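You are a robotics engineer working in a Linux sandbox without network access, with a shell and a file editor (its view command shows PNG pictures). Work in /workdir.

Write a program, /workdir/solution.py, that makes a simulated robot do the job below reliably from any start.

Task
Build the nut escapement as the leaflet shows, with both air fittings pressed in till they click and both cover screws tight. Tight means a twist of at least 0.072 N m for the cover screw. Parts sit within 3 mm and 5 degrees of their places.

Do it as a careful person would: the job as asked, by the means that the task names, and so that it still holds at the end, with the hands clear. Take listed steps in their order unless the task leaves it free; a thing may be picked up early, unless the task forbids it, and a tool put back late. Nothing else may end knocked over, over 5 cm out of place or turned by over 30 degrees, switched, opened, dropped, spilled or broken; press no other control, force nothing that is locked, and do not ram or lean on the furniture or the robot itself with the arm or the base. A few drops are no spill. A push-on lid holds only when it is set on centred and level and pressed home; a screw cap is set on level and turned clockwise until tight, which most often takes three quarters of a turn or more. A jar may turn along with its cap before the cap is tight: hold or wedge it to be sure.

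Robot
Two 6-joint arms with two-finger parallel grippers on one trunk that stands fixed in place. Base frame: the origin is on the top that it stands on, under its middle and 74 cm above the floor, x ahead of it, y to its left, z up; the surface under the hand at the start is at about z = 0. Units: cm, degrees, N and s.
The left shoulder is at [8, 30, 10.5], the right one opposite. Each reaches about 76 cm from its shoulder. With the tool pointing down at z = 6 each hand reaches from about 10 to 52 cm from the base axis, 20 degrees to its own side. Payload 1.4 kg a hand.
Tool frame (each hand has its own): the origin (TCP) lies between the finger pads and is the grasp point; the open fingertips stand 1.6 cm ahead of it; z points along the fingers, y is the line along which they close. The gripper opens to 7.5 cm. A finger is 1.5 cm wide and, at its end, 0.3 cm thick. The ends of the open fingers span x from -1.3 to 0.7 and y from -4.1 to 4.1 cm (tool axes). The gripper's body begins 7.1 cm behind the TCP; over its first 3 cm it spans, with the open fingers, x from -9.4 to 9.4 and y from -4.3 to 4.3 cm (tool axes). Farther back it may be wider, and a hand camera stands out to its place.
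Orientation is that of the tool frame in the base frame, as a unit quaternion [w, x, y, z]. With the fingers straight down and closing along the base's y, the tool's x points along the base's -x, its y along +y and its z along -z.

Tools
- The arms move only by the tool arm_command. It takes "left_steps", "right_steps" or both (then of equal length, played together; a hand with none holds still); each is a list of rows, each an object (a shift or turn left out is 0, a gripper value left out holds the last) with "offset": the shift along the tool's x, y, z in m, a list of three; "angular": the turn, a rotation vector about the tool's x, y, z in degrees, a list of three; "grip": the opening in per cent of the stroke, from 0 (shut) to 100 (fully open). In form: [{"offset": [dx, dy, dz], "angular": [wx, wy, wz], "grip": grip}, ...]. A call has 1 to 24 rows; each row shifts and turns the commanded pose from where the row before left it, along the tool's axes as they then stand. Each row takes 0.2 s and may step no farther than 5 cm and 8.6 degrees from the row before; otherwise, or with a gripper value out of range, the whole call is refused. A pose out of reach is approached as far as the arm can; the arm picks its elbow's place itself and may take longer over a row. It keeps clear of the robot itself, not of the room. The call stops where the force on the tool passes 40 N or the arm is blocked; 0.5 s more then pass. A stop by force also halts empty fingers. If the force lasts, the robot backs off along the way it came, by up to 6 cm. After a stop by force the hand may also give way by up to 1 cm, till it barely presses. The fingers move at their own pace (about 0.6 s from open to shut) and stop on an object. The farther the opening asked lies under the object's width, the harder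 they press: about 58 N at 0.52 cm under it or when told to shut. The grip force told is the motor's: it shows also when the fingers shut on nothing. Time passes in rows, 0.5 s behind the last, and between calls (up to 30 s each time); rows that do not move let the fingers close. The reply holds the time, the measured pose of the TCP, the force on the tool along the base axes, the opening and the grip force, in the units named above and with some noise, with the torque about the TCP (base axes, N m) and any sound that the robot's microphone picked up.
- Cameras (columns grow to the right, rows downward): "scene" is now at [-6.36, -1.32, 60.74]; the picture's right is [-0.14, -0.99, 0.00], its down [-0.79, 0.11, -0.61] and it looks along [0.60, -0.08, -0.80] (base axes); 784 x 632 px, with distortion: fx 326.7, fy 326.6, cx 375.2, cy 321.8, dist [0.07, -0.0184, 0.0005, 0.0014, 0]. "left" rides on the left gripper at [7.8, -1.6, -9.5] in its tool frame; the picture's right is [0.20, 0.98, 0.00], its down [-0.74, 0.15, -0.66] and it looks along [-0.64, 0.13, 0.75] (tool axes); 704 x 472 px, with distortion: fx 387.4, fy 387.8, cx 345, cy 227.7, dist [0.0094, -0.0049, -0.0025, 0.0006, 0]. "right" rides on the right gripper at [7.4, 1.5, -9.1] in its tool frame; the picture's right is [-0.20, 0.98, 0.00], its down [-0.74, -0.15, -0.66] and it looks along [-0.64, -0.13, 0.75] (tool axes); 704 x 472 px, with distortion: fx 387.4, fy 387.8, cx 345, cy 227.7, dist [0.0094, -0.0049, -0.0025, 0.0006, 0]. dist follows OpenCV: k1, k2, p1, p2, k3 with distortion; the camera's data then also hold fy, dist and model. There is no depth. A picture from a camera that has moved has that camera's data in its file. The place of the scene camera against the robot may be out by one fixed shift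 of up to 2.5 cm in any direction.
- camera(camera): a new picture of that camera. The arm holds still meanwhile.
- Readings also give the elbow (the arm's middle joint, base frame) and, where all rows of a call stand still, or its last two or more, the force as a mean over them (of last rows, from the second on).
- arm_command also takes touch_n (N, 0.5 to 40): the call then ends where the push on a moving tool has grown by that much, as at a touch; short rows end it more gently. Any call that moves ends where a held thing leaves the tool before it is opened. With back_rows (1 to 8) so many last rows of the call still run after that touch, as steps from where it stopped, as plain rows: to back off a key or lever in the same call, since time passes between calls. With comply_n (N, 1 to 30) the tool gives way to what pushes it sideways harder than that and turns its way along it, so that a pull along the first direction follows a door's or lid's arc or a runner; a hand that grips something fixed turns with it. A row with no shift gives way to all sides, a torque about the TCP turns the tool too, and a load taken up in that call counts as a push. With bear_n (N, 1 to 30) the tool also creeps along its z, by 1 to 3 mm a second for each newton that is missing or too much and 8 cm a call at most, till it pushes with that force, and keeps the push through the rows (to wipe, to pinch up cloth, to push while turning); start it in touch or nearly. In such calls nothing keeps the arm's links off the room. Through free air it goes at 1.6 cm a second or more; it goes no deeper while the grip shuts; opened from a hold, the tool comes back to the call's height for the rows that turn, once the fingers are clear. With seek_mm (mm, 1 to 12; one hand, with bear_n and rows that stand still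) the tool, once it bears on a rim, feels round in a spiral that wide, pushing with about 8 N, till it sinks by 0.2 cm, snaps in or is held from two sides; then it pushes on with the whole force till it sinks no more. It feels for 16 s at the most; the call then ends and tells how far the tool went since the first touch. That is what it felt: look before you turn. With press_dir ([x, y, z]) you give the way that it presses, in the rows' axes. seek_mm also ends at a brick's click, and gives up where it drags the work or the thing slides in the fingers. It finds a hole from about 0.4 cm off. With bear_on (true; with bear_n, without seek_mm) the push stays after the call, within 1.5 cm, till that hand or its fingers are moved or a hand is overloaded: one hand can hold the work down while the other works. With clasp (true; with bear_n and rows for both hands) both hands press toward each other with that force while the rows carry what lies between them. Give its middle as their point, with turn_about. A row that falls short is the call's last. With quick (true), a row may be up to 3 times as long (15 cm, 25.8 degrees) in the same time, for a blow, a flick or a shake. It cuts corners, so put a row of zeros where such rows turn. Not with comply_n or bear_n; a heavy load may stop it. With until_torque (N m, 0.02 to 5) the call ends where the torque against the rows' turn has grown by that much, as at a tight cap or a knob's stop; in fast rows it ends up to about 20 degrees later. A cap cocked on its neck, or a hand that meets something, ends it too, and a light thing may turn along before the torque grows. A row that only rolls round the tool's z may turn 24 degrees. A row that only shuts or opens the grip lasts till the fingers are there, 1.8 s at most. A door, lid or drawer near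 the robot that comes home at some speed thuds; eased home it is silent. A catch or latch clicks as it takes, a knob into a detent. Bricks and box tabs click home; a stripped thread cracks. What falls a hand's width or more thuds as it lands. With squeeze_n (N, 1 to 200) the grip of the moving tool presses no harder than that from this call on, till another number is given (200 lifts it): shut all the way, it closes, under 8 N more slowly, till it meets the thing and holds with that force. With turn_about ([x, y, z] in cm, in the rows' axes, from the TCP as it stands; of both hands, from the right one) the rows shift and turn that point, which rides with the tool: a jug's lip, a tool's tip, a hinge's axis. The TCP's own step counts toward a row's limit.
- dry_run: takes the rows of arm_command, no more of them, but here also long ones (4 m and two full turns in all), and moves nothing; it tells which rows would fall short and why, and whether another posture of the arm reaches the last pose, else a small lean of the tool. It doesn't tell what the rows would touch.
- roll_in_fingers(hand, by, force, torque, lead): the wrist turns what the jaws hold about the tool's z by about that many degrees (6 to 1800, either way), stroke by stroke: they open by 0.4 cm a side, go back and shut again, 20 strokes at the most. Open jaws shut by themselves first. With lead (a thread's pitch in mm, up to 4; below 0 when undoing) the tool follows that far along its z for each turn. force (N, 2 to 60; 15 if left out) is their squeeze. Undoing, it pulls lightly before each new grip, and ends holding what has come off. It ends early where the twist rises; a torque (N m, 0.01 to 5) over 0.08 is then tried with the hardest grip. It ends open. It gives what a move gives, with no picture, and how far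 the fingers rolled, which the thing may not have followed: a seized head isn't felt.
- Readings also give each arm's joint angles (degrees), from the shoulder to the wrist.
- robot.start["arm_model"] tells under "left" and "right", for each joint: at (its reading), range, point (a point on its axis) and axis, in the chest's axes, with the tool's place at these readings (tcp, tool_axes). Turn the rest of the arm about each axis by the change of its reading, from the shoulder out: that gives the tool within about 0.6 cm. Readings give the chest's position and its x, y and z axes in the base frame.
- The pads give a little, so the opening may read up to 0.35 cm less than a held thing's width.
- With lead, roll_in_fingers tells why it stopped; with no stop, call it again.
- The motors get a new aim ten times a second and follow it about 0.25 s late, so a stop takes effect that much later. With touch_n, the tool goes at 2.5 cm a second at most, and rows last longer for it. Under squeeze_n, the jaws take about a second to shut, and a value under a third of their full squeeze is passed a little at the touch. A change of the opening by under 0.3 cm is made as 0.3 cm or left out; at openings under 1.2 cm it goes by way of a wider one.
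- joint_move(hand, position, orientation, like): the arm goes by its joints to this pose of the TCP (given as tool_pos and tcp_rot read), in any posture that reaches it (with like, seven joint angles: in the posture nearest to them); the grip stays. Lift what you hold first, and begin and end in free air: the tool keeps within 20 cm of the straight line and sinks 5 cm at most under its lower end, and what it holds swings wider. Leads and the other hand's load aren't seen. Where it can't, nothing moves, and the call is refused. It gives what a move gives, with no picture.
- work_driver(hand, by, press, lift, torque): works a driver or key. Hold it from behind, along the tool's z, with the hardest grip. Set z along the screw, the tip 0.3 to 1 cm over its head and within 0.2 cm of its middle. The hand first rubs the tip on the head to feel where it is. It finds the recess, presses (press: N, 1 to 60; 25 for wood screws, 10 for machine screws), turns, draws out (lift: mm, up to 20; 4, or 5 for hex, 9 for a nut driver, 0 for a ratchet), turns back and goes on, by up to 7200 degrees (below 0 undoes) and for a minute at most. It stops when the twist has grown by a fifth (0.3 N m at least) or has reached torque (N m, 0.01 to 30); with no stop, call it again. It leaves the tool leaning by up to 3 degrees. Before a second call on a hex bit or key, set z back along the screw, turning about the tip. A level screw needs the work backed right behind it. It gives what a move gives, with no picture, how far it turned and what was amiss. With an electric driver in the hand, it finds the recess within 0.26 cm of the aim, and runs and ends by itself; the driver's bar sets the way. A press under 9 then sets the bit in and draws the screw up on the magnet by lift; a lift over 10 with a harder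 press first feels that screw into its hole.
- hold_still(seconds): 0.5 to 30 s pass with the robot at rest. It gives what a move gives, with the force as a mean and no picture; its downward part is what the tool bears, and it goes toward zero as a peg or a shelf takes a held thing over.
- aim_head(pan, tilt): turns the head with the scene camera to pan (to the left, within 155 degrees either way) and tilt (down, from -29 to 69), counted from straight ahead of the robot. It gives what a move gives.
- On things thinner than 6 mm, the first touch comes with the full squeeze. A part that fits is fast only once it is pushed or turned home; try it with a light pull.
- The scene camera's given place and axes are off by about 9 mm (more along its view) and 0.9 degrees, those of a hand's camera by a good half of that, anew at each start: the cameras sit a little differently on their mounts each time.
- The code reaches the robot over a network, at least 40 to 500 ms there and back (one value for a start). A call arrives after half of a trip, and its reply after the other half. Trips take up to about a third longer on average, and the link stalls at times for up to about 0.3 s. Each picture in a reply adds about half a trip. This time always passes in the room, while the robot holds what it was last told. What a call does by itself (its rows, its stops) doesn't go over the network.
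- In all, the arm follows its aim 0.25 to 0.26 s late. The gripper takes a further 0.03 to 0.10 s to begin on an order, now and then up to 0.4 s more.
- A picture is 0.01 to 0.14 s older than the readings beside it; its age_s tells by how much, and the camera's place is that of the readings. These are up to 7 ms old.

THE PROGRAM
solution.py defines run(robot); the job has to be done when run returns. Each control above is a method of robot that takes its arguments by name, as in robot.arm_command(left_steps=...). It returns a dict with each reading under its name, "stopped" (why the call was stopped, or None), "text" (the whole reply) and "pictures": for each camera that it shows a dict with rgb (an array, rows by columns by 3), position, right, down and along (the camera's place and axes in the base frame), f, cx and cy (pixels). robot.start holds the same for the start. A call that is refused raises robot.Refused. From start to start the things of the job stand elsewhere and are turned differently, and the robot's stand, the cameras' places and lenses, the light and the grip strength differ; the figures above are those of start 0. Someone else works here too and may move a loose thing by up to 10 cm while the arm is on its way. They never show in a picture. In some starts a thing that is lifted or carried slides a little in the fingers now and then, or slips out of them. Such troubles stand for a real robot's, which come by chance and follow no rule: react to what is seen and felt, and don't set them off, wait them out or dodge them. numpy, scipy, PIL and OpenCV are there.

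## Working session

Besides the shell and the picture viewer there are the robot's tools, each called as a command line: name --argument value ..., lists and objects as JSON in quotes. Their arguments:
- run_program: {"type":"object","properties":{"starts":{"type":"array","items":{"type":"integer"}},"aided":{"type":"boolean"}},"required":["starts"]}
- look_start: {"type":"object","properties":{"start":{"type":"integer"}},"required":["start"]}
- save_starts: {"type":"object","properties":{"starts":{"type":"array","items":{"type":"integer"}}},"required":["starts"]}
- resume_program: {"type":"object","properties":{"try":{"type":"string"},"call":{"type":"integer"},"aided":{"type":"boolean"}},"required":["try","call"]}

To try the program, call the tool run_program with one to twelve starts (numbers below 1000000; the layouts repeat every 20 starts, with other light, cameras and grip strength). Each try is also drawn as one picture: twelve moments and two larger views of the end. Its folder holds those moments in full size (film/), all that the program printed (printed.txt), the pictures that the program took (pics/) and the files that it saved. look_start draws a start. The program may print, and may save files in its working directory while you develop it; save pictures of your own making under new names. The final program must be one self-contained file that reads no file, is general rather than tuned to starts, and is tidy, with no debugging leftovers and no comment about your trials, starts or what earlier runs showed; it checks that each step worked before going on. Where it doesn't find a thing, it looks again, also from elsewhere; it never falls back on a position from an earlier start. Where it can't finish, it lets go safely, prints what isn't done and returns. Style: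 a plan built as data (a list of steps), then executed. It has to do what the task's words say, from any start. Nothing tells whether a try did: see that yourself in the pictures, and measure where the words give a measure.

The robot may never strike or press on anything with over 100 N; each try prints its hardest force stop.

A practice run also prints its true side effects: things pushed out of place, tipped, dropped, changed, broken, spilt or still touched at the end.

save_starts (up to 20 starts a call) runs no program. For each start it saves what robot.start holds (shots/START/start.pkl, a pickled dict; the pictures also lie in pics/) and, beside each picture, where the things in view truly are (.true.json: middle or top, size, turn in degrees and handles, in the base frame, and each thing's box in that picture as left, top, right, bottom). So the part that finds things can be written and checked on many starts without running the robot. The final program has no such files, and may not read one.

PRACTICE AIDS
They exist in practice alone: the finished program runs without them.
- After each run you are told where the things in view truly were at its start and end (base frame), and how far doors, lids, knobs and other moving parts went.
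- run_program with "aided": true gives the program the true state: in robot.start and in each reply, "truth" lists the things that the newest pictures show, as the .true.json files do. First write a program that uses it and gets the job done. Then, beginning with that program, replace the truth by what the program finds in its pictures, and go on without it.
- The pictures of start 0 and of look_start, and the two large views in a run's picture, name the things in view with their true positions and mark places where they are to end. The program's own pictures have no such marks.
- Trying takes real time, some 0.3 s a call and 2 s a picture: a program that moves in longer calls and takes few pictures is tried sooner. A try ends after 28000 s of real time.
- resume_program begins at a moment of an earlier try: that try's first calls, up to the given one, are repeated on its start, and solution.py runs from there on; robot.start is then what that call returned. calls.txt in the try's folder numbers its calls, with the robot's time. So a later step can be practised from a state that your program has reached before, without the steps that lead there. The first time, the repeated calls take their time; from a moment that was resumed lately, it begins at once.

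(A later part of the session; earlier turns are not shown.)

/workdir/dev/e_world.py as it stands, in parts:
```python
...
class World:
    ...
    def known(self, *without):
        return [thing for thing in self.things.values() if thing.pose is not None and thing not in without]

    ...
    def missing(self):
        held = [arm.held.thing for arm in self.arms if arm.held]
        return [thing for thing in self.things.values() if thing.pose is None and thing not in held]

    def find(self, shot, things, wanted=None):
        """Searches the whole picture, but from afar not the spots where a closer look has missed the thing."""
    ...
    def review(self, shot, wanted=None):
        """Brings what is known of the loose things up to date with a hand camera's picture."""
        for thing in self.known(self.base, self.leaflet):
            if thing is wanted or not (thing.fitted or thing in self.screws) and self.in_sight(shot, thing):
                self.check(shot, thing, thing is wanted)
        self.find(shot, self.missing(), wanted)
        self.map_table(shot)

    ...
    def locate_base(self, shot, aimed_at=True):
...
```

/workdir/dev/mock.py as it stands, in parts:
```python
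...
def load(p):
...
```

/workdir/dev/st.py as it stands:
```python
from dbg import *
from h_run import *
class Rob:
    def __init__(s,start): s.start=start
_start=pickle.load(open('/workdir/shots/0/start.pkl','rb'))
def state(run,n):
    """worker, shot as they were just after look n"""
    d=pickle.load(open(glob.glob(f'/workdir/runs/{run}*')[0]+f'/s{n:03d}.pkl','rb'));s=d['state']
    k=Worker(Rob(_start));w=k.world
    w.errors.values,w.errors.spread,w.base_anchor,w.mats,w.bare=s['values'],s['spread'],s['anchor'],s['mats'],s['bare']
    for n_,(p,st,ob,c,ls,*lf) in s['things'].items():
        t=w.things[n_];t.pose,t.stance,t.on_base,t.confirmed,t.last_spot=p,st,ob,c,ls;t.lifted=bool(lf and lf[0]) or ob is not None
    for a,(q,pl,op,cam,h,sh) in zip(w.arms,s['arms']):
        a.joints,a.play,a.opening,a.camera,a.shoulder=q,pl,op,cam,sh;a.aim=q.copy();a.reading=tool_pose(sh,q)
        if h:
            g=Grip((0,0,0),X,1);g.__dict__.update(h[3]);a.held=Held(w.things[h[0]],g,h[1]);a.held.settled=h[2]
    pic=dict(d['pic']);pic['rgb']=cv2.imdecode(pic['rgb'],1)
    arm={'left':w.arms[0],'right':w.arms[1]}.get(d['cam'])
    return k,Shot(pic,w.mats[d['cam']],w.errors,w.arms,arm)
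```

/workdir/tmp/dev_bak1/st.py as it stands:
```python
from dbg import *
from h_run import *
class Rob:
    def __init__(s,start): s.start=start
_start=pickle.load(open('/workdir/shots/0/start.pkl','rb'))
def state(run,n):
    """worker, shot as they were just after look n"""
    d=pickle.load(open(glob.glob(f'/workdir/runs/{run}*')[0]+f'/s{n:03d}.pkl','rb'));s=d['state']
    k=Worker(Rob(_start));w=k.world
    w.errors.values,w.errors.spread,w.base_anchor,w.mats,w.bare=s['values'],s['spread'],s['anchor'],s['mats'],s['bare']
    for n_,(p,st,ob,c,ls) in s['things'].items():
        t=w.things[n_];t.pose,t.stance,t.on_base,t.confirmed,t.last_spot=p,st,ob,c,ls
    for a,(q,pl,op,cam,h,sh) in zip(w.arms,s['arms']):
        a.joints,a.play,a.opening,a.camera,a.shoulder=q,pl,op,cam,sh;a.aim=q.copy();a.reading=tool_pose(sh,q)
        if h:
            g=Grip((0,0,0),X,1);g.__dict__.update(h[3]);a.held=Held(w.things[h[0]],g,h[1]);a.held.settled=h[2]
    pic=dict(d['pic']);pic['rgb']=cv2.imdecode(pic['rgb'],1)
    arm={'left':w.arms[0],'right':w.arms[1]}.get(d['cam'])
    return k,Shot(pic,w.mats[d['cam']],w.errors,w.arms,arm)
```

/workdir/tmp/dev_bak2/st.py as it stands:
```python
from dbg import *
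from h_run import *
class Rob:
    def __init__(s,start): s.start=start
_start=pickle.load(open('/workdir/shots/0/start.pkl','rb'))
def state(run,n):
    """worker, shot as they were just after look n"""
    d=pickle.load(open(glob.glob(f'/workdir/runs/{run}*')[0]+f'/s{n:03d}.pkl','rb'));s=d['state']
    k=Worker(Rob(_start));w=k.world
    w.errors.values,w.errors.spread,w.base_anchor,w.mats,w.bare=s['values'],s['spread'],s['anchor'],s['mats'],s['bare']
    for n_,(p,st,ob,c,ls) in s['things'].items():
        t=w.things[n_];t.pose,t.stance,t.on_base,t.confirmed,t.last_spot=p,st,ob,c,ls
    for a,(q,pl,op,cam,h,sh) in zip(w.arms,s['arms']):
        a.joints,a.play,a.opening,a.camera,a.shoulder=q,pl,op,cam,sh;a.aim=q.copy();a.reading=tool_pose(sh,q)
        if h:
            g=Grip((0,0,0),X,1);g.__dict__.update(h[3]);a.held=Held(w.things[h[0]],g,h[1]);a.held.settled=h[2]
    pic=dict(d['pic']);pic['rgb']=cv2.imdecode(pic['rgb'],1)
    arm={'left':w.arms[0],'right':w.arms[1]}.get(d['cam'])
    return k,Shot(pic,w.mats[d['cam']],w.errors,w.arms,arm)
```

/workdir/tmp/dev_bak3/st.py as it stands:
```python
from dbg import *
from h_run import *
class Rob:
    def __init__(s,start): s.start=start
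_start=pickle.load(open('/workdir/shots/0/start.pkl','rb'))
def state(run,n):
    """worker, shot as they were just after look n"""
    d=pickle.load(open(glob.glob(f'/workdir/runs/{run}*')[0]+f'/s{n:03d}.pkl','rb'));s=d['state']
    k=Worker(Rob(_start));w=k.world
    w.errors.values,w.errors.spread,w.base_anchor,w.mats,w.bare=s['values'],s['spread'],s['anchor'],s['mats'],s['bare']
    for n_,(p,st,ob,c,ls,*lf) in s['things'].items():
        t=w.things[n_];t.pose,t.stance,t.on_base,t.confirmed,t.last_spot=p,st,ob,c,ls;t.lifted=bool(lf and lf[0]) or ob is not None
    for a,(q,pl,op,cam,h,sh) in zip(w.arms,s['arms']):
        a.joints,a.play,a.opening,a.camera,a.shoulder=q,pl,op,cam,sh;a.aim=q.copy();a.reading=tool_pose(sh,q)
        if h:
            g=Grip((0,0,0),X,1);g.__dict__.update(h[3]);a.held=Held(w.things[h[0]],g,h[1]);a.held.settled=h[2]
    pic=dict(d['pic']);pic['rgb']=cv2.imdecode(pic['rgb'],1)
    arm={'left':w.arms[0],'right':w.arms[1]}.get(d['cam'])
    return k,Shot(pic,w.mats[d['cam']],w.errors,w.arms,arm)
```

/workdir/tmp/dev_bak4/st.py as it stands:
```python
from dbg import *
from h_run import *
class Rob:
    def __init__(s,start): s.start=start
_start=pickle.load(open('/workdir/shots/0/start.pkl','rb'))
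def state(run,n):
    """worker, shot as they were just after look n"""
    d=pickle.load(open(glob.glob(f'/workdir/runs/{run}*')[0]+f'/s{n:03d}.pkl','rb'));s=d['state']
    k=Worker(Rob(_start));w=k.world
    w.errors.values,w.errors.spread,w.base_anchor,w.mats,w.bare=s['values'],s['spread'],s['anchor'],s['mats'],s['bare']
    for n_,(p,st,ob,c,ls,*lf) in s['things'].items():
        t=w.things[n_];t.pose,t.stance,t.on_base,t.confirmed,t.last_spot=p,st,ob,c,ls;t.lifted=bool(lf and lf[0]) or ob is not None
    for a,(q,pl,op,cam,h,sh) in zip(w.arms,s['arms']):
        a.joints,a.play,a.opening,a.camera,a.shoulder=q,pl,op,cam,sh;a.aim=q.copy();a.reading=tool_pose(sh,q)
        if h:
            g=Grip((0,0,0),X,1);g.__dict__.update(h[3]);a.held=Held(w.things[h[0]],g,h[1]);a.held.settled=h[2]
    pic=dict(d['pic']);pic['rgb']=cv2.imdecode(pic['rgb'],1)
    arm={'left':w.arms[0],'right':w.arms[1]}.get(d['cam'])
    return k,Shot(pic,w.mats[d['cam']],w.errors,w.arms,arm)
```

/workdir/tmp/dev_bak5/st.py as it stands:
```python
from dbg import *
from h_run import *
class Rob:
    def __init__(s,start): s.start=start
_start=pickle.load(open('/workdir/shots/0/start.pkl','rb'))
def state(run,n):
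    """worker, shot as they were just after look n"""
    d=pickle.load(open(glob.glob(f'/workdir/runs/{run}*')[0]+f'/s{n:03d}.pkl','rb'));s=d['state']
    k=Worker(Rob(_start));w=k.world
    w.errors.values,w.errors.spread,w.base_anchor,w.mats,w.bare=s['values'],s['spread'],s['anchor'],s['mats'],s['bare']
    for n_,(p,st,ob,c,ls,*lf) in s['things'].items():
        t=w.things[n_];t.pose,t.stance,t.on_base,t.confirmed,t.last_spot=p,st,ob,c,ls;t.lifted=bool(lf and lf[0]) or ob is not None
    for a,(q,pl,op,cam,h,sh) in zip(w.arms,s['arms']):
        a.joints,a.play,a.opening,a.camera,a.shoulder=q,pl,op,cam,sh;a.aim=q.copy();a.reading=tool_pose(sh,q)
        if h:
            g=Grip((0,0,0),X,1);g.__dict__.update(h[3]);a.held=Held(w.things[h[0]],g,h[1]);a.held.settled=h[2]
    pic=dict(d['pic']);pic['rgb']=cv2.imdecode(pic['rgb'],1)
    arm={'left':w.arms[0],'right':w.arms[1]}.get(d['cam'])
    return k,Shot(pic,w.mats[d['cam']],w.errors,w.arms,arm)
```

```bash
cd /workdir/dev; cat c_vision.py
```

```text
from b_shape import *


# ---------------------------------------------------------------------------
# Pictures, and fitting a shape's edges to them
# ---------------------------------------------------------------------------

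# Each colour's range of warmth, greenness and brightness, as logarithms counted from the mat's.
COLOURS = {"mat": ((-0.25, 0.2), (-0.15, 0.15), (-9, 9)),
           "grey": ((0.2, 0.9), (-0.13, 0.13), (-9, 9)),
           "chrome": ((0.15, 0.9), (-0.13, 0.13), (-9, 9)),
           "light": ((0.3, 0.95), (-0.13, 0.13), (-0.2, 9)),
           "dark": ((0.2, 0.85), (-0.13, 0.13), (-9, 0.3)),
           "brass": ((0.95, 9), (0.09, 9), (-9, 9)),
           "amber": ((0.75, 1.9), (0.02, 0.35), (-9, 0.4)),
           "dim amber": ((0.68, 1.9), (-0.08, 0.35), (-9, 0.1)),
           "brown": ((0.85, 1.8), (-0.2, 0.05), (-9, 9)),
           "red": ((0.8, 9), (-9, -0.25), (-9, 9)),
           "orange": ((1.35, 9), (-0.38, 0.06), (-1.0, 9)),
           "blue": ((-9, -0.2), (-0.25, 0.35), (-9, 9))}
COLOUR_INDEX = {name: index for index, name in enumerate(COLOURS)}
DIRECTIONS = 8


def tones(rgb):
    red, green, blue = np.log(cv2.GaussianBlur(rgb.astype(np.float32), (0, 0), 0.7) + 6).transpose(2, 0, 1)
    return np.stack([red - blue, green - blue - 0.55 * (red - blue), (red + green + blue) / 3])


def mat_tone(rgb):
    """The tone of the blue mat, which fills much of the picture."""
    values = tones(rgb).reshape(3, -1)
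    bluish = values[0] < np.percentile(values[0], 12) + 0.1
    return np.median(values[:, bluish], axis=1)


class Picture:
    def __init__(self, data, mat):
        self.rgb, self.mat = data["rgb"], mat
        self.focal = np.array([data["f"], data.get("fy", data["f"])])
        self.centre = np.array([data["cx"], data["cy"]])
        self.lens = np.array(data.get("dist", np.zeros(5)), float)
        self.size = np.array(self.rgb.shape[1::-1])
        self.image = cv2.GaussianBlur(self.rgb.astype(np.float32) / 255, (0, 0), 0.6)
        self.blind = np.zeros(self.rgb.shape[:2], np.uint8)

    def project(self, points):
        """Pixels of points in the camera's frame."""
        depth = np.maximum(points[..., 2], 0.5)
        x, y = np.clip(points[..., 0] / depth, -3, 3), np.clip(points[..., 1] / depth, -3, 3)
        k1, k2, p1, p2, k3 = self.lens
        r = np.minimum(x * x + y * y, 2.6)
        bulge = 1 + r * (k1 + r * (k2 + r * k3))
        return self.centre + self.focal * np.stack([x * bulge + 2 * p1 * x * y + p2 * (r + 2 * x * x),
                                                    y * bulge + 2 * p2 * x * y + p1 * (r + 2 * y * y)], axis=-1)

    def rays(self, pixels):
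        plane = ((np.array(pixels, float) - self.centre) / self.focal).reshape(-1, 1, 2)
        return np.c_[cv2.undistortPoints(plane, np.eye(3), self.lens).reshape(-1, 2), np.ones(len(plane))]

    def at(self, layer, pixels):
        columns, rows = np.clip(np.round(pixels), 0, self.size - 1).astype(int).T
        return layer[..., rows, columns]

    def shows(self, pixels):
        return ((pixels > 3) & (pixels < self.size - 4)).all(axis=-1) & (self.at(self.blind, pixels) == 0)

    def silhouette(self, shape, seen, margin=0):
        layer = np.zeros_like(self.blind)
        for block in shape.blocks:
            corners = apply(seen, block.corners)
            if corners[:, 2].min() > 0.5:
                cv2.fillConvexPoly(layer, cv2.convexHull(np.round(self.project(corners)).astype(np.int32)), 1)
        return cv2.dilate(layer, np.ones((2 * margin + 1,) * 2, np.uint8))

    def colours(self):
        """For each colour, how well each pixel has it."""
        values = tones(self.rgb) - self.mat[:, None, None].astype(np.float32)
        layers = {name: np.min([np.clip(0.5 + np.minimum(value - low, high - value) / soft, 0, 1)
                                for value, (low, high), soft in zip(values, ranges, (0.16, 0.08, 0.4))], axis=0)
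                  for name, ranges in COLOURS.items()}
        glare = np.clip((self.image[..., :2].min(axis=2) - 0.85) / 0.1, 0, 0.8)
        for name, alike in (("brass", glare), ("amber", glare), ("grey", glare), ("chrome", glare), ("amber", 0.75 * layers["dim amber"]),
                            ("light", 0.7 * layers["grey"]), ("dark", 0.5 * layers["grey"])):
            layers[name] = np.maximum(layers[name], alike)
        return np.array(list(layers.values()))

    def slopes(self):
        """For each direction, how clearly each pixel lies on an edge with that normal."""
        across, down = (cv2.Sobel(self.image, -1, *order) / 8 for order in ((1, 0), (0, 1)))
        xx, yy, xy = (across ** 2).sum(axis=2), (down ** 2).sum(axis=2), (across * down).sum(axis=2)
        contrast = (xx + yy) / (self.image.mean(axis=2) + 0.15) ** 2
        angle = np.arctan2(2 * xy, xx - yy)
        return np.array([contrast / (contrast + 0.07 ** 2) * np.maximum(np.cos(angle - 2 * np.pi * k / DIRECTIONS), 0) ** 2
                         for k in range(DIRECTIONS)], np.float32)

    def crossings(self, pixels, normals, reach):
        """Offsets and strengths of the strongest edges across each normal."""
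        steps = np.arange(-reach - 1.5, reach + 1.6, 0.5)
        profile = sum(cv2.remap(self.image, ((pixels + aside * normals[:, ::-1] * (-1, 1))[:, None]
                                             + steps[:, None] * normals[:, None]).astype(np.float32),
                                None, cv2.INTER_CUBIC, borderMode=cv2.BORDER_REPLICATE) for aside in (-1, 0, 1)) / 3
        slope = np.linalg.norm(profile[:, 2:] - profile[:, :-2], axis=2)
        before, here, after = slope[:, :-2], slope[:, 1:-1], slope[:, 2:]
        peak = (here > before) & (here >= after)
        strength = peak * here / (profile[:, 2:-2].mean(axis=2) + 0.15)
        offset = steps[2:-2] + peak * 0.25 * (before - after) / np.minimum(before - 2 * here + after, -1e-9)
        best = np.argsort(-strength, axis=1)[:, :5]
        return np.take_along_axis(offset, best, 1), np.take_along_axis(strength, best, 1)


class View:
    """A shape to be found in a picture, and the screens (shape and pose in the camera's frame) that may hide it."""

    def __init__(self, picture, shape, screens=()):
        self.picture, self.shape, self.screens = picture, shape, screens

    def scale(self, seen):
        """Pixels to the centimetre."""
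        return self.picture.focal[0] / norm(apply(seen, self.shape.middle))

    def open_to_sight(self, points):
        clear = self.picture.shows(self.picture.project(points)) & (points[:, 2] > 2)
        for shape, seen in self.screens:
            back = inverse(seen)
            clear[clear] = ~shape.hides(back[:3, 3], apply(back, points[clear]), 0.06)
        return clear

    def edges(self, seen):
        """Points, weights, pixels and normals of the edges in sight, and their share of all that face the camera."""
        rows = self.shape.edges(inverse(seen)[:3, 3])
        points = apply(seen, rows[:, :3])
        pixels = self.picture.project(points)
        run = self.picture.project(points + 0.01 * rows[:, 3:6] @ seen[:3, :3].T) - pixels
        keep = self.open_to_sight(points) & (np.linalg.norm(run, axis=1) * points[:, 2] > 0.002 * self.picture.focal[0])
        return rows[keep, :3], rows[keep, 6], pixels[keep], unit(run[keep])[:, ::-1] * (-1, 1), keep.sum() / max(len(keep), 1)

    def shifts(self, seen, points, normals):
        """How each edge point moves along its normal, in pixels, as the pose changes."""
        local = apply(seen, points)
        scaled = normals * self.picture.focal / local[:, 2:]
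        along = np.c_[scaled, -(scaled * local[:, :2]).sum(axis=1) / local[:, 2]] @ seen[:3, :3]
        return np.c_[along, np.radians(np.cross(points, along))]

    def has_colours(self, seen, points, colours):
        """How well the points that are in sight show their colours, and those colours."""
        points = apply(seen, points)
        clear = self.open_to_sight(points)
        layers = self.picture.at(self.picture.colours, self.picture.project(points[clear]))
        return layers[[COLOUR_INDEX[colour] for colour in colours[clear]], np.arange(clear.sum())], colours[clear]

    def colouring(self, seen):
        """How well the silhouette has the shape's colours, its surroundings lack them, and the worst of them shows."""
        outline = self.shape.outline(inverse(seen)[:3, 3])
        (inner, colours), (outer, _) = self.has_colours(seen, *outline[1:3]), self.has_colours(seen, *outline[3:])
        inner = np.maximum(inner, 0.5 * (colours == "chrome"))
        parts = [inner, 1 - outer] + [inner[colours == colour] for colour in set(colours)]
        means = [float(part.sum() + 0.5) / (len(part) + 1) for part in parts]
        return means[0], means[1], min(means[2:], default=0.0)

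    def borrowed(self, seen):
        """The share of the edges in sight that run along edges of the screens."""
        _, weights, pixels, normals, _ = self.edges(seen)
        shared, reach = np.zeros(len(pixels), bool), 0.8 + 0.08 * self.scale(seen)
        for shape, placed in self.screens:
            _, _, others, their_normals, _ = View(self.picture, shape).edges(placed)
            offsets = others - pixels[:, None]
            shared |= ((np.abs((offsets * normals[:, None]).sum(axis=2)) < reach) & (np.abs(normals @ their_normals.T) > 0.97)
                       & (np.linalg.norm(offsets, axis=2) < reach + 0.25 * self.scale(seen))).any(axis=1)
        return float(weights @ shared / max(weights.sum(), 1.0))


class Match:
    """A pose in the camera's frame, its spread, and the share of the edges that the picture bears out."""

    def __init__(self, seen, spread, support=0.0, in_sight=0.0, count=0):
        self.seen, self.spread, self.support, self.in_sight, self.count = seen, spread, support, in_sight, count


def nearest_edges(offsets, strengths, expected, blur):
    """The likely offset of each edge point and the trust in it."""
    odds = strengths ** 2 / (strengths ** 2 + 0.06 ** 2) * np.sqrt(np.minimum(strengths, 0.6))
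    odds = odds * np.exp(-0.5 * ((offsets - expected[:, None]) / blur) ** 2)
    total = odds.sum(axis=1)
    return (odds * offsets).sum(axis=1) / np.maximum(total, 1e-12), total / (total + 0.03)


def fit(views, start, expected, spread, blur):
    """Moves a pose till the edges lie on the pictures' edges, starting from 'blur' pixels off."""
    seen, stiffness = start, np.linalg.inv(spread)
    for blur in np.geomspace(max(blur, 1.0), 0.7, 3 + int(2.2 * math.log(max(blur, 1.0)))):
        found = []
        for view in views:
            points, weights, pixels, normals, in_sight = view.edges(seen)
            if len(points) < 8:
                return Match(expected, spread)
            found.append((view, points, weights, pixels, normals,
                          view.picture.crossings(pixels, normals, max(3, round(2.5 * blur)))))
        for _ in range(3):
            total, pull = stiffness.copy(), -stiffness @ twist_of(inverse(expected) @ seen)
            borne, weight = 0.0, 0.0
            for view, points, weights, pixels, normals, crossings in found:
                moved = ((view.picture.project(apply(seen, points)) - pixels) * normals).sum(axis=1)
                offset, trust = nearest_edges(*crossings, moved, blur)
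                shifts = view.shifts(seen, points, normals)
                weighted = shifts.T * trust * weights / (2 * blur) ** 2
                total, pull = total + weighted @ shifts, pull + weighted @ (offset - moved)
                borne, weight = borne + trust @ weights, weight + weights.sum()
            seen = seen @ from_twist(np.linalg.solve(total, pull))
    return Match(seen, np.linalg.inv(total), borne / weight, in_sight, len(points))


def best_fit(views, expected, spread, tries=1):
    """The best of several fits that start scattered as widely as the pose is uncertain."""
    points, _, _, normals, _ = views[0].edges(expected)
    if len(points) < 8:
        return Match(expected, spread)
    shifts = views[0].shifts(expected, points, normals)
    blur = math.sqrt(((shifts @ spread) * shifts).sum(axis=1).mean())
    scatter = np.random.default_rng(0).multivariate_normal(np.zeros(6), spread, tries)
    matches = [fit(views, expected, expected, spread, min(blur, 14.0))]
    for index, twist in enumerate(scatter[1:]):
        matches.append(fit(views, expected @ from_twist(twist * (index > 0)), expected, spread, min(blur / 2, 3 + index % 3 * 3)))
    return max(matches, key=lambda match: match.support * match.count ** 0.25
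               * (1 - 0.002 * surprise(twist_of(inverse(expected) @ match.seen), spread)))


def surprise(change, spread):
    return float(change @ np.linalg.solve(spread, change))


def spread_of(*deviations):
    return np.diag(np.square(np.array(deviations, float)))


def carrier(relative):
    """What a small change of one frame does to another, which has the pose 'relative' in the first."""
    axes, origin = relative[:3, :3], relative[:3, 3]
    return np.block([[axes.T, axes.T @ np.radians(np.cross(np.eye(3), origin)).T], [np.zeros((3, 3)), axes.T]])


def carried(spread, relative):
    return carrier(relative) @ spread @ carrier(relative).T


# ---------------------------------------------------------------------------
# Searching a picture for a shape that lies in a known way, anywhere and turned anyhow
# ---------------------------------------------------------------------------

TILE = 48


class Search:
    def __init__(self, picture, camera, taken, blind, outlines=0):
        """'camera' is the camera's pose; 'taken' marks the pixels of other things, 'blind' those of the robot and
        'outlines' edges that don't count."""
        self.picture, self.camera, self.blind = picture, camera, blind | outlines
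        self.taken = np.maximum(taken, blind).astype(np.float32)
        self.stacks = {}

    def stack(self, step):
        """Edge layers, then colour layers, then layers for the lack of each colour, one cell to 'step' pixels."""
        if step not in self.stacks:
            free, seeing = 1 - self.taken, 1 - self.blind
            slopes = np.array([cv2.dilate(layer, np.ones((step | 1,) * 2, np.uint8)) for layer in self.picture.slopes])
            layers = np.vstack([(1.4 * slopes - 0.8 * slopes.mean(axis=0)) * seeing + 0.2 * (1 - seeing),
                                self.picture.colours * free + 0.4 * self.taken,
                                (1 - self.picture.colours) * free + 0.7 * self.taken]).astype(np.float32)
            cells = np.array([cv2.GaussianBlur(cv2.blur(layer, (step | 1,) * 2)[::step, ::step], (0, 0), 0.6) for layer in layers])
            width = TILE // step
            padded = np.pad(cells, ((0, 0), (width, width), (width, width)), constant_values=0.25)
            self.stacks[step] = np.lib.stride_tricks.sliding_window_view(padded, (width, width), axis=(1, 2))
        return self.stacks[step]

    def on_plane(self, pixels, height):
        rays = self.picture.rays(pixels) @ self.camera[:3, :3].T
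        return self.camera[:3, 3] + rays * (height - self.camera[2, 3]) / np.minimum(rays[:, 2:], -0.05)

    def scores(self, shape, placed, step):
        """How well the shape matches at each shift within a tile."""
        seen = inverse(self.camera) @ placed
        edges, inner, inner_colours, outer, outer_colours = shape.outline(inverse(seen)[:3, 3])
        pixels = self.picture.project(apply(seen, np.vstack([edges[:, :3], inner, outer, edges[:, :3] + 0.05 * edges[:, 3:6]])))
        run = pixels[-len(edges):] - pixels[:len(edges)]
        layers = np.r_[np.round(np.arctan2(run[:, 0], -run[:, 1]) / np.pi * DIRECTIONS).astype(int) % DIRECTIONS,
                       [DIRECTIONS + COLOUR_INDEX[colour] for colour in inner_colours],
                       [DIRECTIONS + len(COLOURS) + COLOUR_INDEX[colour] for colour in outer_colours]].astype(int)
        weights = np.r_[0.5 * edges[:, 6] / edges[:, 6].sum(), np.full(len(inner), 0.33 / len(inner)),
                        np.full(len(outer), 0.17 / max(len(outer), 1))].astype(np.float32)
        stack = self.stack(step)
        cells = np.round(pixels[:-len(edges)] / step).astype(int) + TILE // step - TILE // step // 2
        columns, rows = np.clip(cells, 0, np.array(stack.shape[2:0:-1]) - 1).T
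        return np.tensordot(weights, stack[layers, rows, columns], 1)

    def candidates(self, shape, lying, period, allowed, count):
        """The best poses, each 'lying' moved and turned in the plane; the looks repeat every 'period' degrees."""
        middle = apply(lying, shape.middle)
        lying = shift(-middle[0], -middle[1]) @ lying
        own = self.picture.colours[[COLOUR_INDEX[colour] for colour in set(shape.skin[2])]].max(axis=0) * (1 - self.taken)
        own, found = cv2.blur(own, (3, 3)), []
        for u, v in itertools.product(*(range(TILE // 2, size + TILE // 2, TILE) for size in self.picture.size)):
            spot = self.on_plane([(u, v)], middle[2])[0]
            distance = norm(spot - self.camera[:3, 3])
            scale = self.picture.focal[0] / apply(inverse(self.camera), spot)[2]
            half = TILE // 2 + int(0.3 * shape.radius * scale)
            coloured = own[max(v - half, 0):v + half, max(u - half, 0):u + half]
            if not allowed(spot, 0.13 * distance) or (coloured > 0.5).sum() < min(0.25 * (shape.radius * scale) ** 2, 250):
                continue
            step = max(size for size in (1, 2, 3, 4, 6, 8) if size <= max(1, (0.12 + 0.04 * shape.radius) * scale))
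            turns = np.arange(0, period, period / math.ceil(period / min(20, 3.2 * math.degrees(step / scale / shape.radius))))
            scores = np.array([self.scores(shape, flat(*spot[:2], yaw=yaw) @ lying, step) for yaw in turns])
            peaks = (scores == maximum_filter(scores, (3, 7, 7), mode=("wrap", "nearest", "nearest"))) & (scores > 0.8 * scores.max())
            for index, row, column in np.argwhere(peaks):
                pixel = np.array([u, v]) + (np.array([column, row]) - TILE // step // 2) * step
                found.append((scores[index, row, column], self.on_plane([pixel], middle[2])[0], turns[index]))
        chosen = []
        for _, spot, yaw in sorted(found, key=lambda item: -item[0]):
            if len(chosen) < count and allowed(spot, 0.0) and all(
                    norm(spot - other) > 0.3 + 0.15 * shape.radius or abs(wrap((yaw - turned) * 360 / period)) * period / 360 > 25
                    for other, turned in chosen):
                chosen.append((spot, yaw))
        return [flat(*spot[:2], yaw=yaw) @ lying for spot, yaw in chosen]
```

```bash
cd /workdir/dev; cat ../runs/033_start96/log.txt | cut -c1-200 | tail -32; cat > t80.py <<'E'
import faulthandler;faulthandler.enable()
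from st import *
import resource,time
k,sh=state('033_start96',11);w=k.world
print([t.name for t in w.known()])
oa=w.accept
def acc(t,s): oa(t,s);print('acc',t.name,t.middle,resource.getrusage(0).ru_maxrss,time.process_time(),flush=True)
w.accept=acc
w.locate_base(sh)
w.review(sh)
print('done',resource.getrusage(0).ru_maxrss)
E
timeout 300 python3 t80.py; free -m; dmesg 2>/dev/null | tail -3
```

```text
   9.8 #5   base [ 0.   -0.    0.62  0.83  0.45 -0.  ] sup 0.90 in 0.97 out 0.99 vis 1.00 n 643 sd [0.023, 0.068, 0.113]
   9.8 #5   seen leaflet [57.56 -5.8  13.43] yaw -83 tilt 0 sup 0.96 in 0.93 out 0.60 vis 1.00  
  22.2 #6   base [ 0.74  0.53  0.07 -2.9  -3.24  0.25] sup 0.84 in 0.95 out 0.96 vis 0.83 n 531 sd [0.008, 0.012, 0.017]
  27.2 #7   base [ 0.13 -0.09  0.23  0.5  -0.12 -0.26] sup 0.88 in 0.90 out 0.94 vis 0.85 n 573 sd [0.015, 0.012, 0.012]
  30.3 #8   base [-0.17 -0.08  0.01 -0.55  0.29 -0.22] sup 0.89 in 0.73 out 0.97 vis 0.88 n 555 sd [0.009, 0.008, 0.016]
  44.0 #9   base [-0.94  0.18  0.51 -1.11  2.41  2.18] sup 0.87 in 0.98 out 0.98 vis 0.87 n 544 sd [0.01, 0.008, 0.017]
  48.6 #10   base [-0.22 -0.1   0.29  0.08  0.54 -0.34] sup 0.84 in 0.93 out 0.94 vis 0.86 n 581 sd [0.014, 0.013, 0.012]
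  51.8 #11   base [ 0.01 -0.24 -0.09 -0.18  0.1   0.25] sup 0.92 in 0.97 out 0.97 vis 0.81 n 518 sd [0.008, 0.009, 0.016]
  51.8 #11   seen leaflet [58.82 -5.04 13.44] yaw -83 tilt 0 sup 0.96 in 0.93 out 0.60 vis 1.00  
  51.8 #11   seen guide [ 20.8  -19.63   0.87] yaw 45 tilt 0 sup 0.95 in 0.92 out 1.00 vis 1.00  
  51.8 #11   seen driver [42.8  -4.84  1.57] yaw -94 tilt 0 sup 0.89 in 0.80 out 0.96 vis 0.96  
  51.8 #11   seen plate [14.29 23.83  1.55] yaw 91 tilt 0 sup 0.93 in 0.91 out 0.99 vis 0.86  
['base', 'leaflet']
acc guide [ 20.7  -19.7    0.87] 317608 1.578159745
acc driver [42.34 -5.53  1.55] 317608 3.115595714
acc stand [ 32.47 -26.44   1.19] 323920 3.883499118
acc holder [ 36.27 -43.81   1.35] 345072 4.672016405
acc sensor [ 26.79 -18.28   2.54] 345072 8.55776048
acc first fitting [ 37.6  -13.81   0.56] 360968 9.380933782
done 386684
               total        used        free      shared  buff/cache   available
Mem:            3984         407        2956          13         864        3577
Swap:              0           0           0
```

```bash
cd /workdir/dev; cat > t80.py <<'E'
import faulthandler;faulthandler.enable()
from st import *
import resource,time
k,sh=state('033_start96',11);w=k.world
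_,s0=state('033_start96',5);s0.errors=w.errors
oa=w.accept
def acc(t,s): oa(t,s);print('acc',t.name,t.middle,resource.getrusage(0).ru_maxrss,time.process_time(),flush=True)
w.accept=acc
w.locate_base(sh);w.leaflet.pose=None
w.find(s0,w.missing())
print('done',resource.getrusage(0).ru_maxrss)
E
timeout 300 python3 t80.py; ls -la --time-style=full-iso ../runs/033_start*/s001.pkl ../runs/033_start*/log.txt | awk '{print $7,$9}' | cut -c1-8,19-
```

```text
acc leaflet [58.82 -5.04 13.44] 439752 3.168159049
acc guide [ 20.8  -19.63   0.87] 460256 3.65952919
acc driver [42.8  -4.84  1.57] 485304 5.409274927
acc plate [14.29 23.83  1.55] 485304 5.7131246
acc stand [ 32.46 -26.39   1.21] 558916 9.426186063
acc holder [ 40.07 -25.61   1.27] 558916 11.870408202
acc first rail [25.38 23.91  1.64] 558916 15.543572633
acc second rail [20.79 23.88  1.66] 558916 19.14548838
acc cover [37.35 33.26  0.68] 558916 23.233443951
acc plate rest [19.4  23.95  0.25] 558916 23.644412593
acc cover rest [36.5  23.57  0.41] 558916 24.012146422
acc shuttle [ 34.73 -42.83   1.44] 558916 26.229931077
acc cylinder [ 22.18 -37.42   1.33] 558916 28.512719586
acc sensor [ 26.83 -18.22   2.54] 558916 29.112945496
acc first fitting [ 37.55 -13.81   0.55] 558916 30.648718787
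acc second fitting [12.66  2.47  0.52] 558916 31.585794446
done 558916
02:22:08 ../runs/033_start54/log.txt
00:52:29 ../runs/033_start54/s001.pkl
02:00:57 ../runs/033_start58/log.txt
00:51:15 ../runs/033_start58/s001.pkl
02:04:59 ../runs/033_start60/log.txt
00:52:28 ../runs/033_start60/s001.pkl
01:50:12 ../runs/033_start82/log.txt
00:51:55 ../runs/033_start82/s001.pkl
01:57:09 ../runs/033_start85/log.txt
00:51:15 ../runs/033_start85/s001.pkl
01:25:53 ../runs/033_start86/log.txt
00:51:54 ../runs/033_start86/s001.pkl
01:54:00 ../runs/033_start88/log.txt
00:51:16 ../runs/033_start88/s001.pkl
01:40:38 ../runs/033_start89/log.txt
00:51:48 ../runs/033_start89/s001.pkl
02:11:19 ../runs/033_start91/log.txt
00:51:52 ../runs/033_start91/s001.pkl
02:01:35 ../runs/033_start92/log.txt
00:52:24 ../runs/033_start92/s001.pkl
00:54:42 ../runs/033_start96/log.txt
00:52:30 ../runs/033_start96/s001.pkl
01:20:04 ../runs/033_start99/log.txt
00:51:16 ../runs/033_start99/s001.pkl
```

```bash
cd /workdir; sed -n '8,36p;204,273p' runs/033_start99/log.txt | grep -vE "  base |trim" | cut -c1-140 | grep -E "fitting|plan|SETB|BARR" ; python3 - <<'E'
import pickle
print([n for n in range(1,80) if pickle.load(open(f'/workdir/runs/033_start99/s{n:03d}.pkl','rb'))['cam']=='scene'])
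E
```

```text
  48.5 #11   seen first fitting [16.59 -6.69  0.51] yaw 13 tilt 88 sup 0.89 in 0.83 out 1.00 vis 0.95  
  48.5 #11   seen second fitting [ 15.86 -30.19   0.55] yaw 78 tilt 88 sup 0.85 in 0.70 out 0.99 vis 0.71  
  70.4 #12   plan plate ('left', array([0. , 0. , 0.4]), 'tilt 0', array([-44., -17., 142.,  62.,   0.,  37.])) True None
 498.6 #53   seen second fitting [ 15.92 -29.74   0.49] yaw 69 tilt 88 sup 0.78 in 0.82 out 0.99 vis 1.00  
 501.8 #54   seen second fitting [ 15.63 -29.77   0.55] yaw 70 tilt 88 sup 0.86 in 0.79 out 1.00 vis 0.96  
 505.3 #55   seen second fitting [ 15.97 -29.78   0.53] yaw 71 tilt 88 sup 0.80 in 0.82 out 0.99 vis 1.00  
 505.3 #56   seen second fitting [ 16.01 -29.89   0.5 ] yaw 69 tilt 88 sup 0.81 in 0.80 out 0.99 vis 1.00  
 509.4 #57   seen second fitting [ 15.61 -29.83   0.49] yaw 70 tilt 88 sup 0.87 in 0.80 out 1.00 vis 0.94  
 512.9 #58   seen second fitting [ 15.98 -29.85   0.5 ] yaw 71 tilt 88 sup 0.82 in 0.79 out 0.99 vis 1.00  
 512.9 #58   forget second fitting
 512.9 #59   forget second fitting
 512.9 #59   forget second fitting
 517.1 #60   forget second fitting
 517.1 #60   forget second fitting
 520.8 #61   forget second fitting
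 520.8 #61   forget second fitting
 528.6 #62   forget second fitting
 528.6 #62   forget second fitting
 528.6 #63   seen second fitting [57.87 16.78  0.51] yaw 93 tilt 88 sup 0.70 in 0.83 out 0.65 vis 0.82  
 539.2 #64   forget second fitting
 539.2 #64   forget second fitting
 539.2 #64   forget second fitting
 543.8 #65   seen second fitting [47.78 16.1   0.56] yaw 126 tilt 88 sup 0.84 in 0.57 out 0.97 vis 0.41  
 551.1 #66   forget second fitting
 551.1 #66   forget second fitting
 551.1 #66   forget second fitting
 564.2 #67   forget second fitting
 564.2 #67   forget second fitting
 579.1 #68   forget second fitting
 579.1 #68   forget second fitting
 582.0 #69   seen second fitting [ 15.92 -29.68   0.42] yaw 73 tilt 88 sup 0.81 in 0.79 out 0.99 vis 1.00  
 584.0 #70   forget second fitting
 584.0 #70   forget second fitting
 584.0 #70   forget second fitting
 588.8 #71   forget second fitting
 588.8 #71   forget second fitting
 596.3 #72   forget second fitting
 596.3 #72   forget second fitting
 599.2 #73   forget second fitting
 599.2 #73   forget second fitting
 604.0 #74   forget second fitting
 604.0 #74   forget second fitting
 609.4 #75   forget second fitting
 609.4 #75   forget second fitting
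 612.5 #76   forget second fitting
 612.5 #76   forget second fitting
 615.3 #77   forget second fitting
 615.3 #77   forget second fitting
 626.0 #78   forget second fitting
 626.0 #78   forget second fitting
 629.3 #79   forget second fitting
 629.3 #79   forget second fitting
 629.3 #79 SETBACK the second fitting is nowhere to be found where it can be grasped
[5, 62, 63, 65]
```

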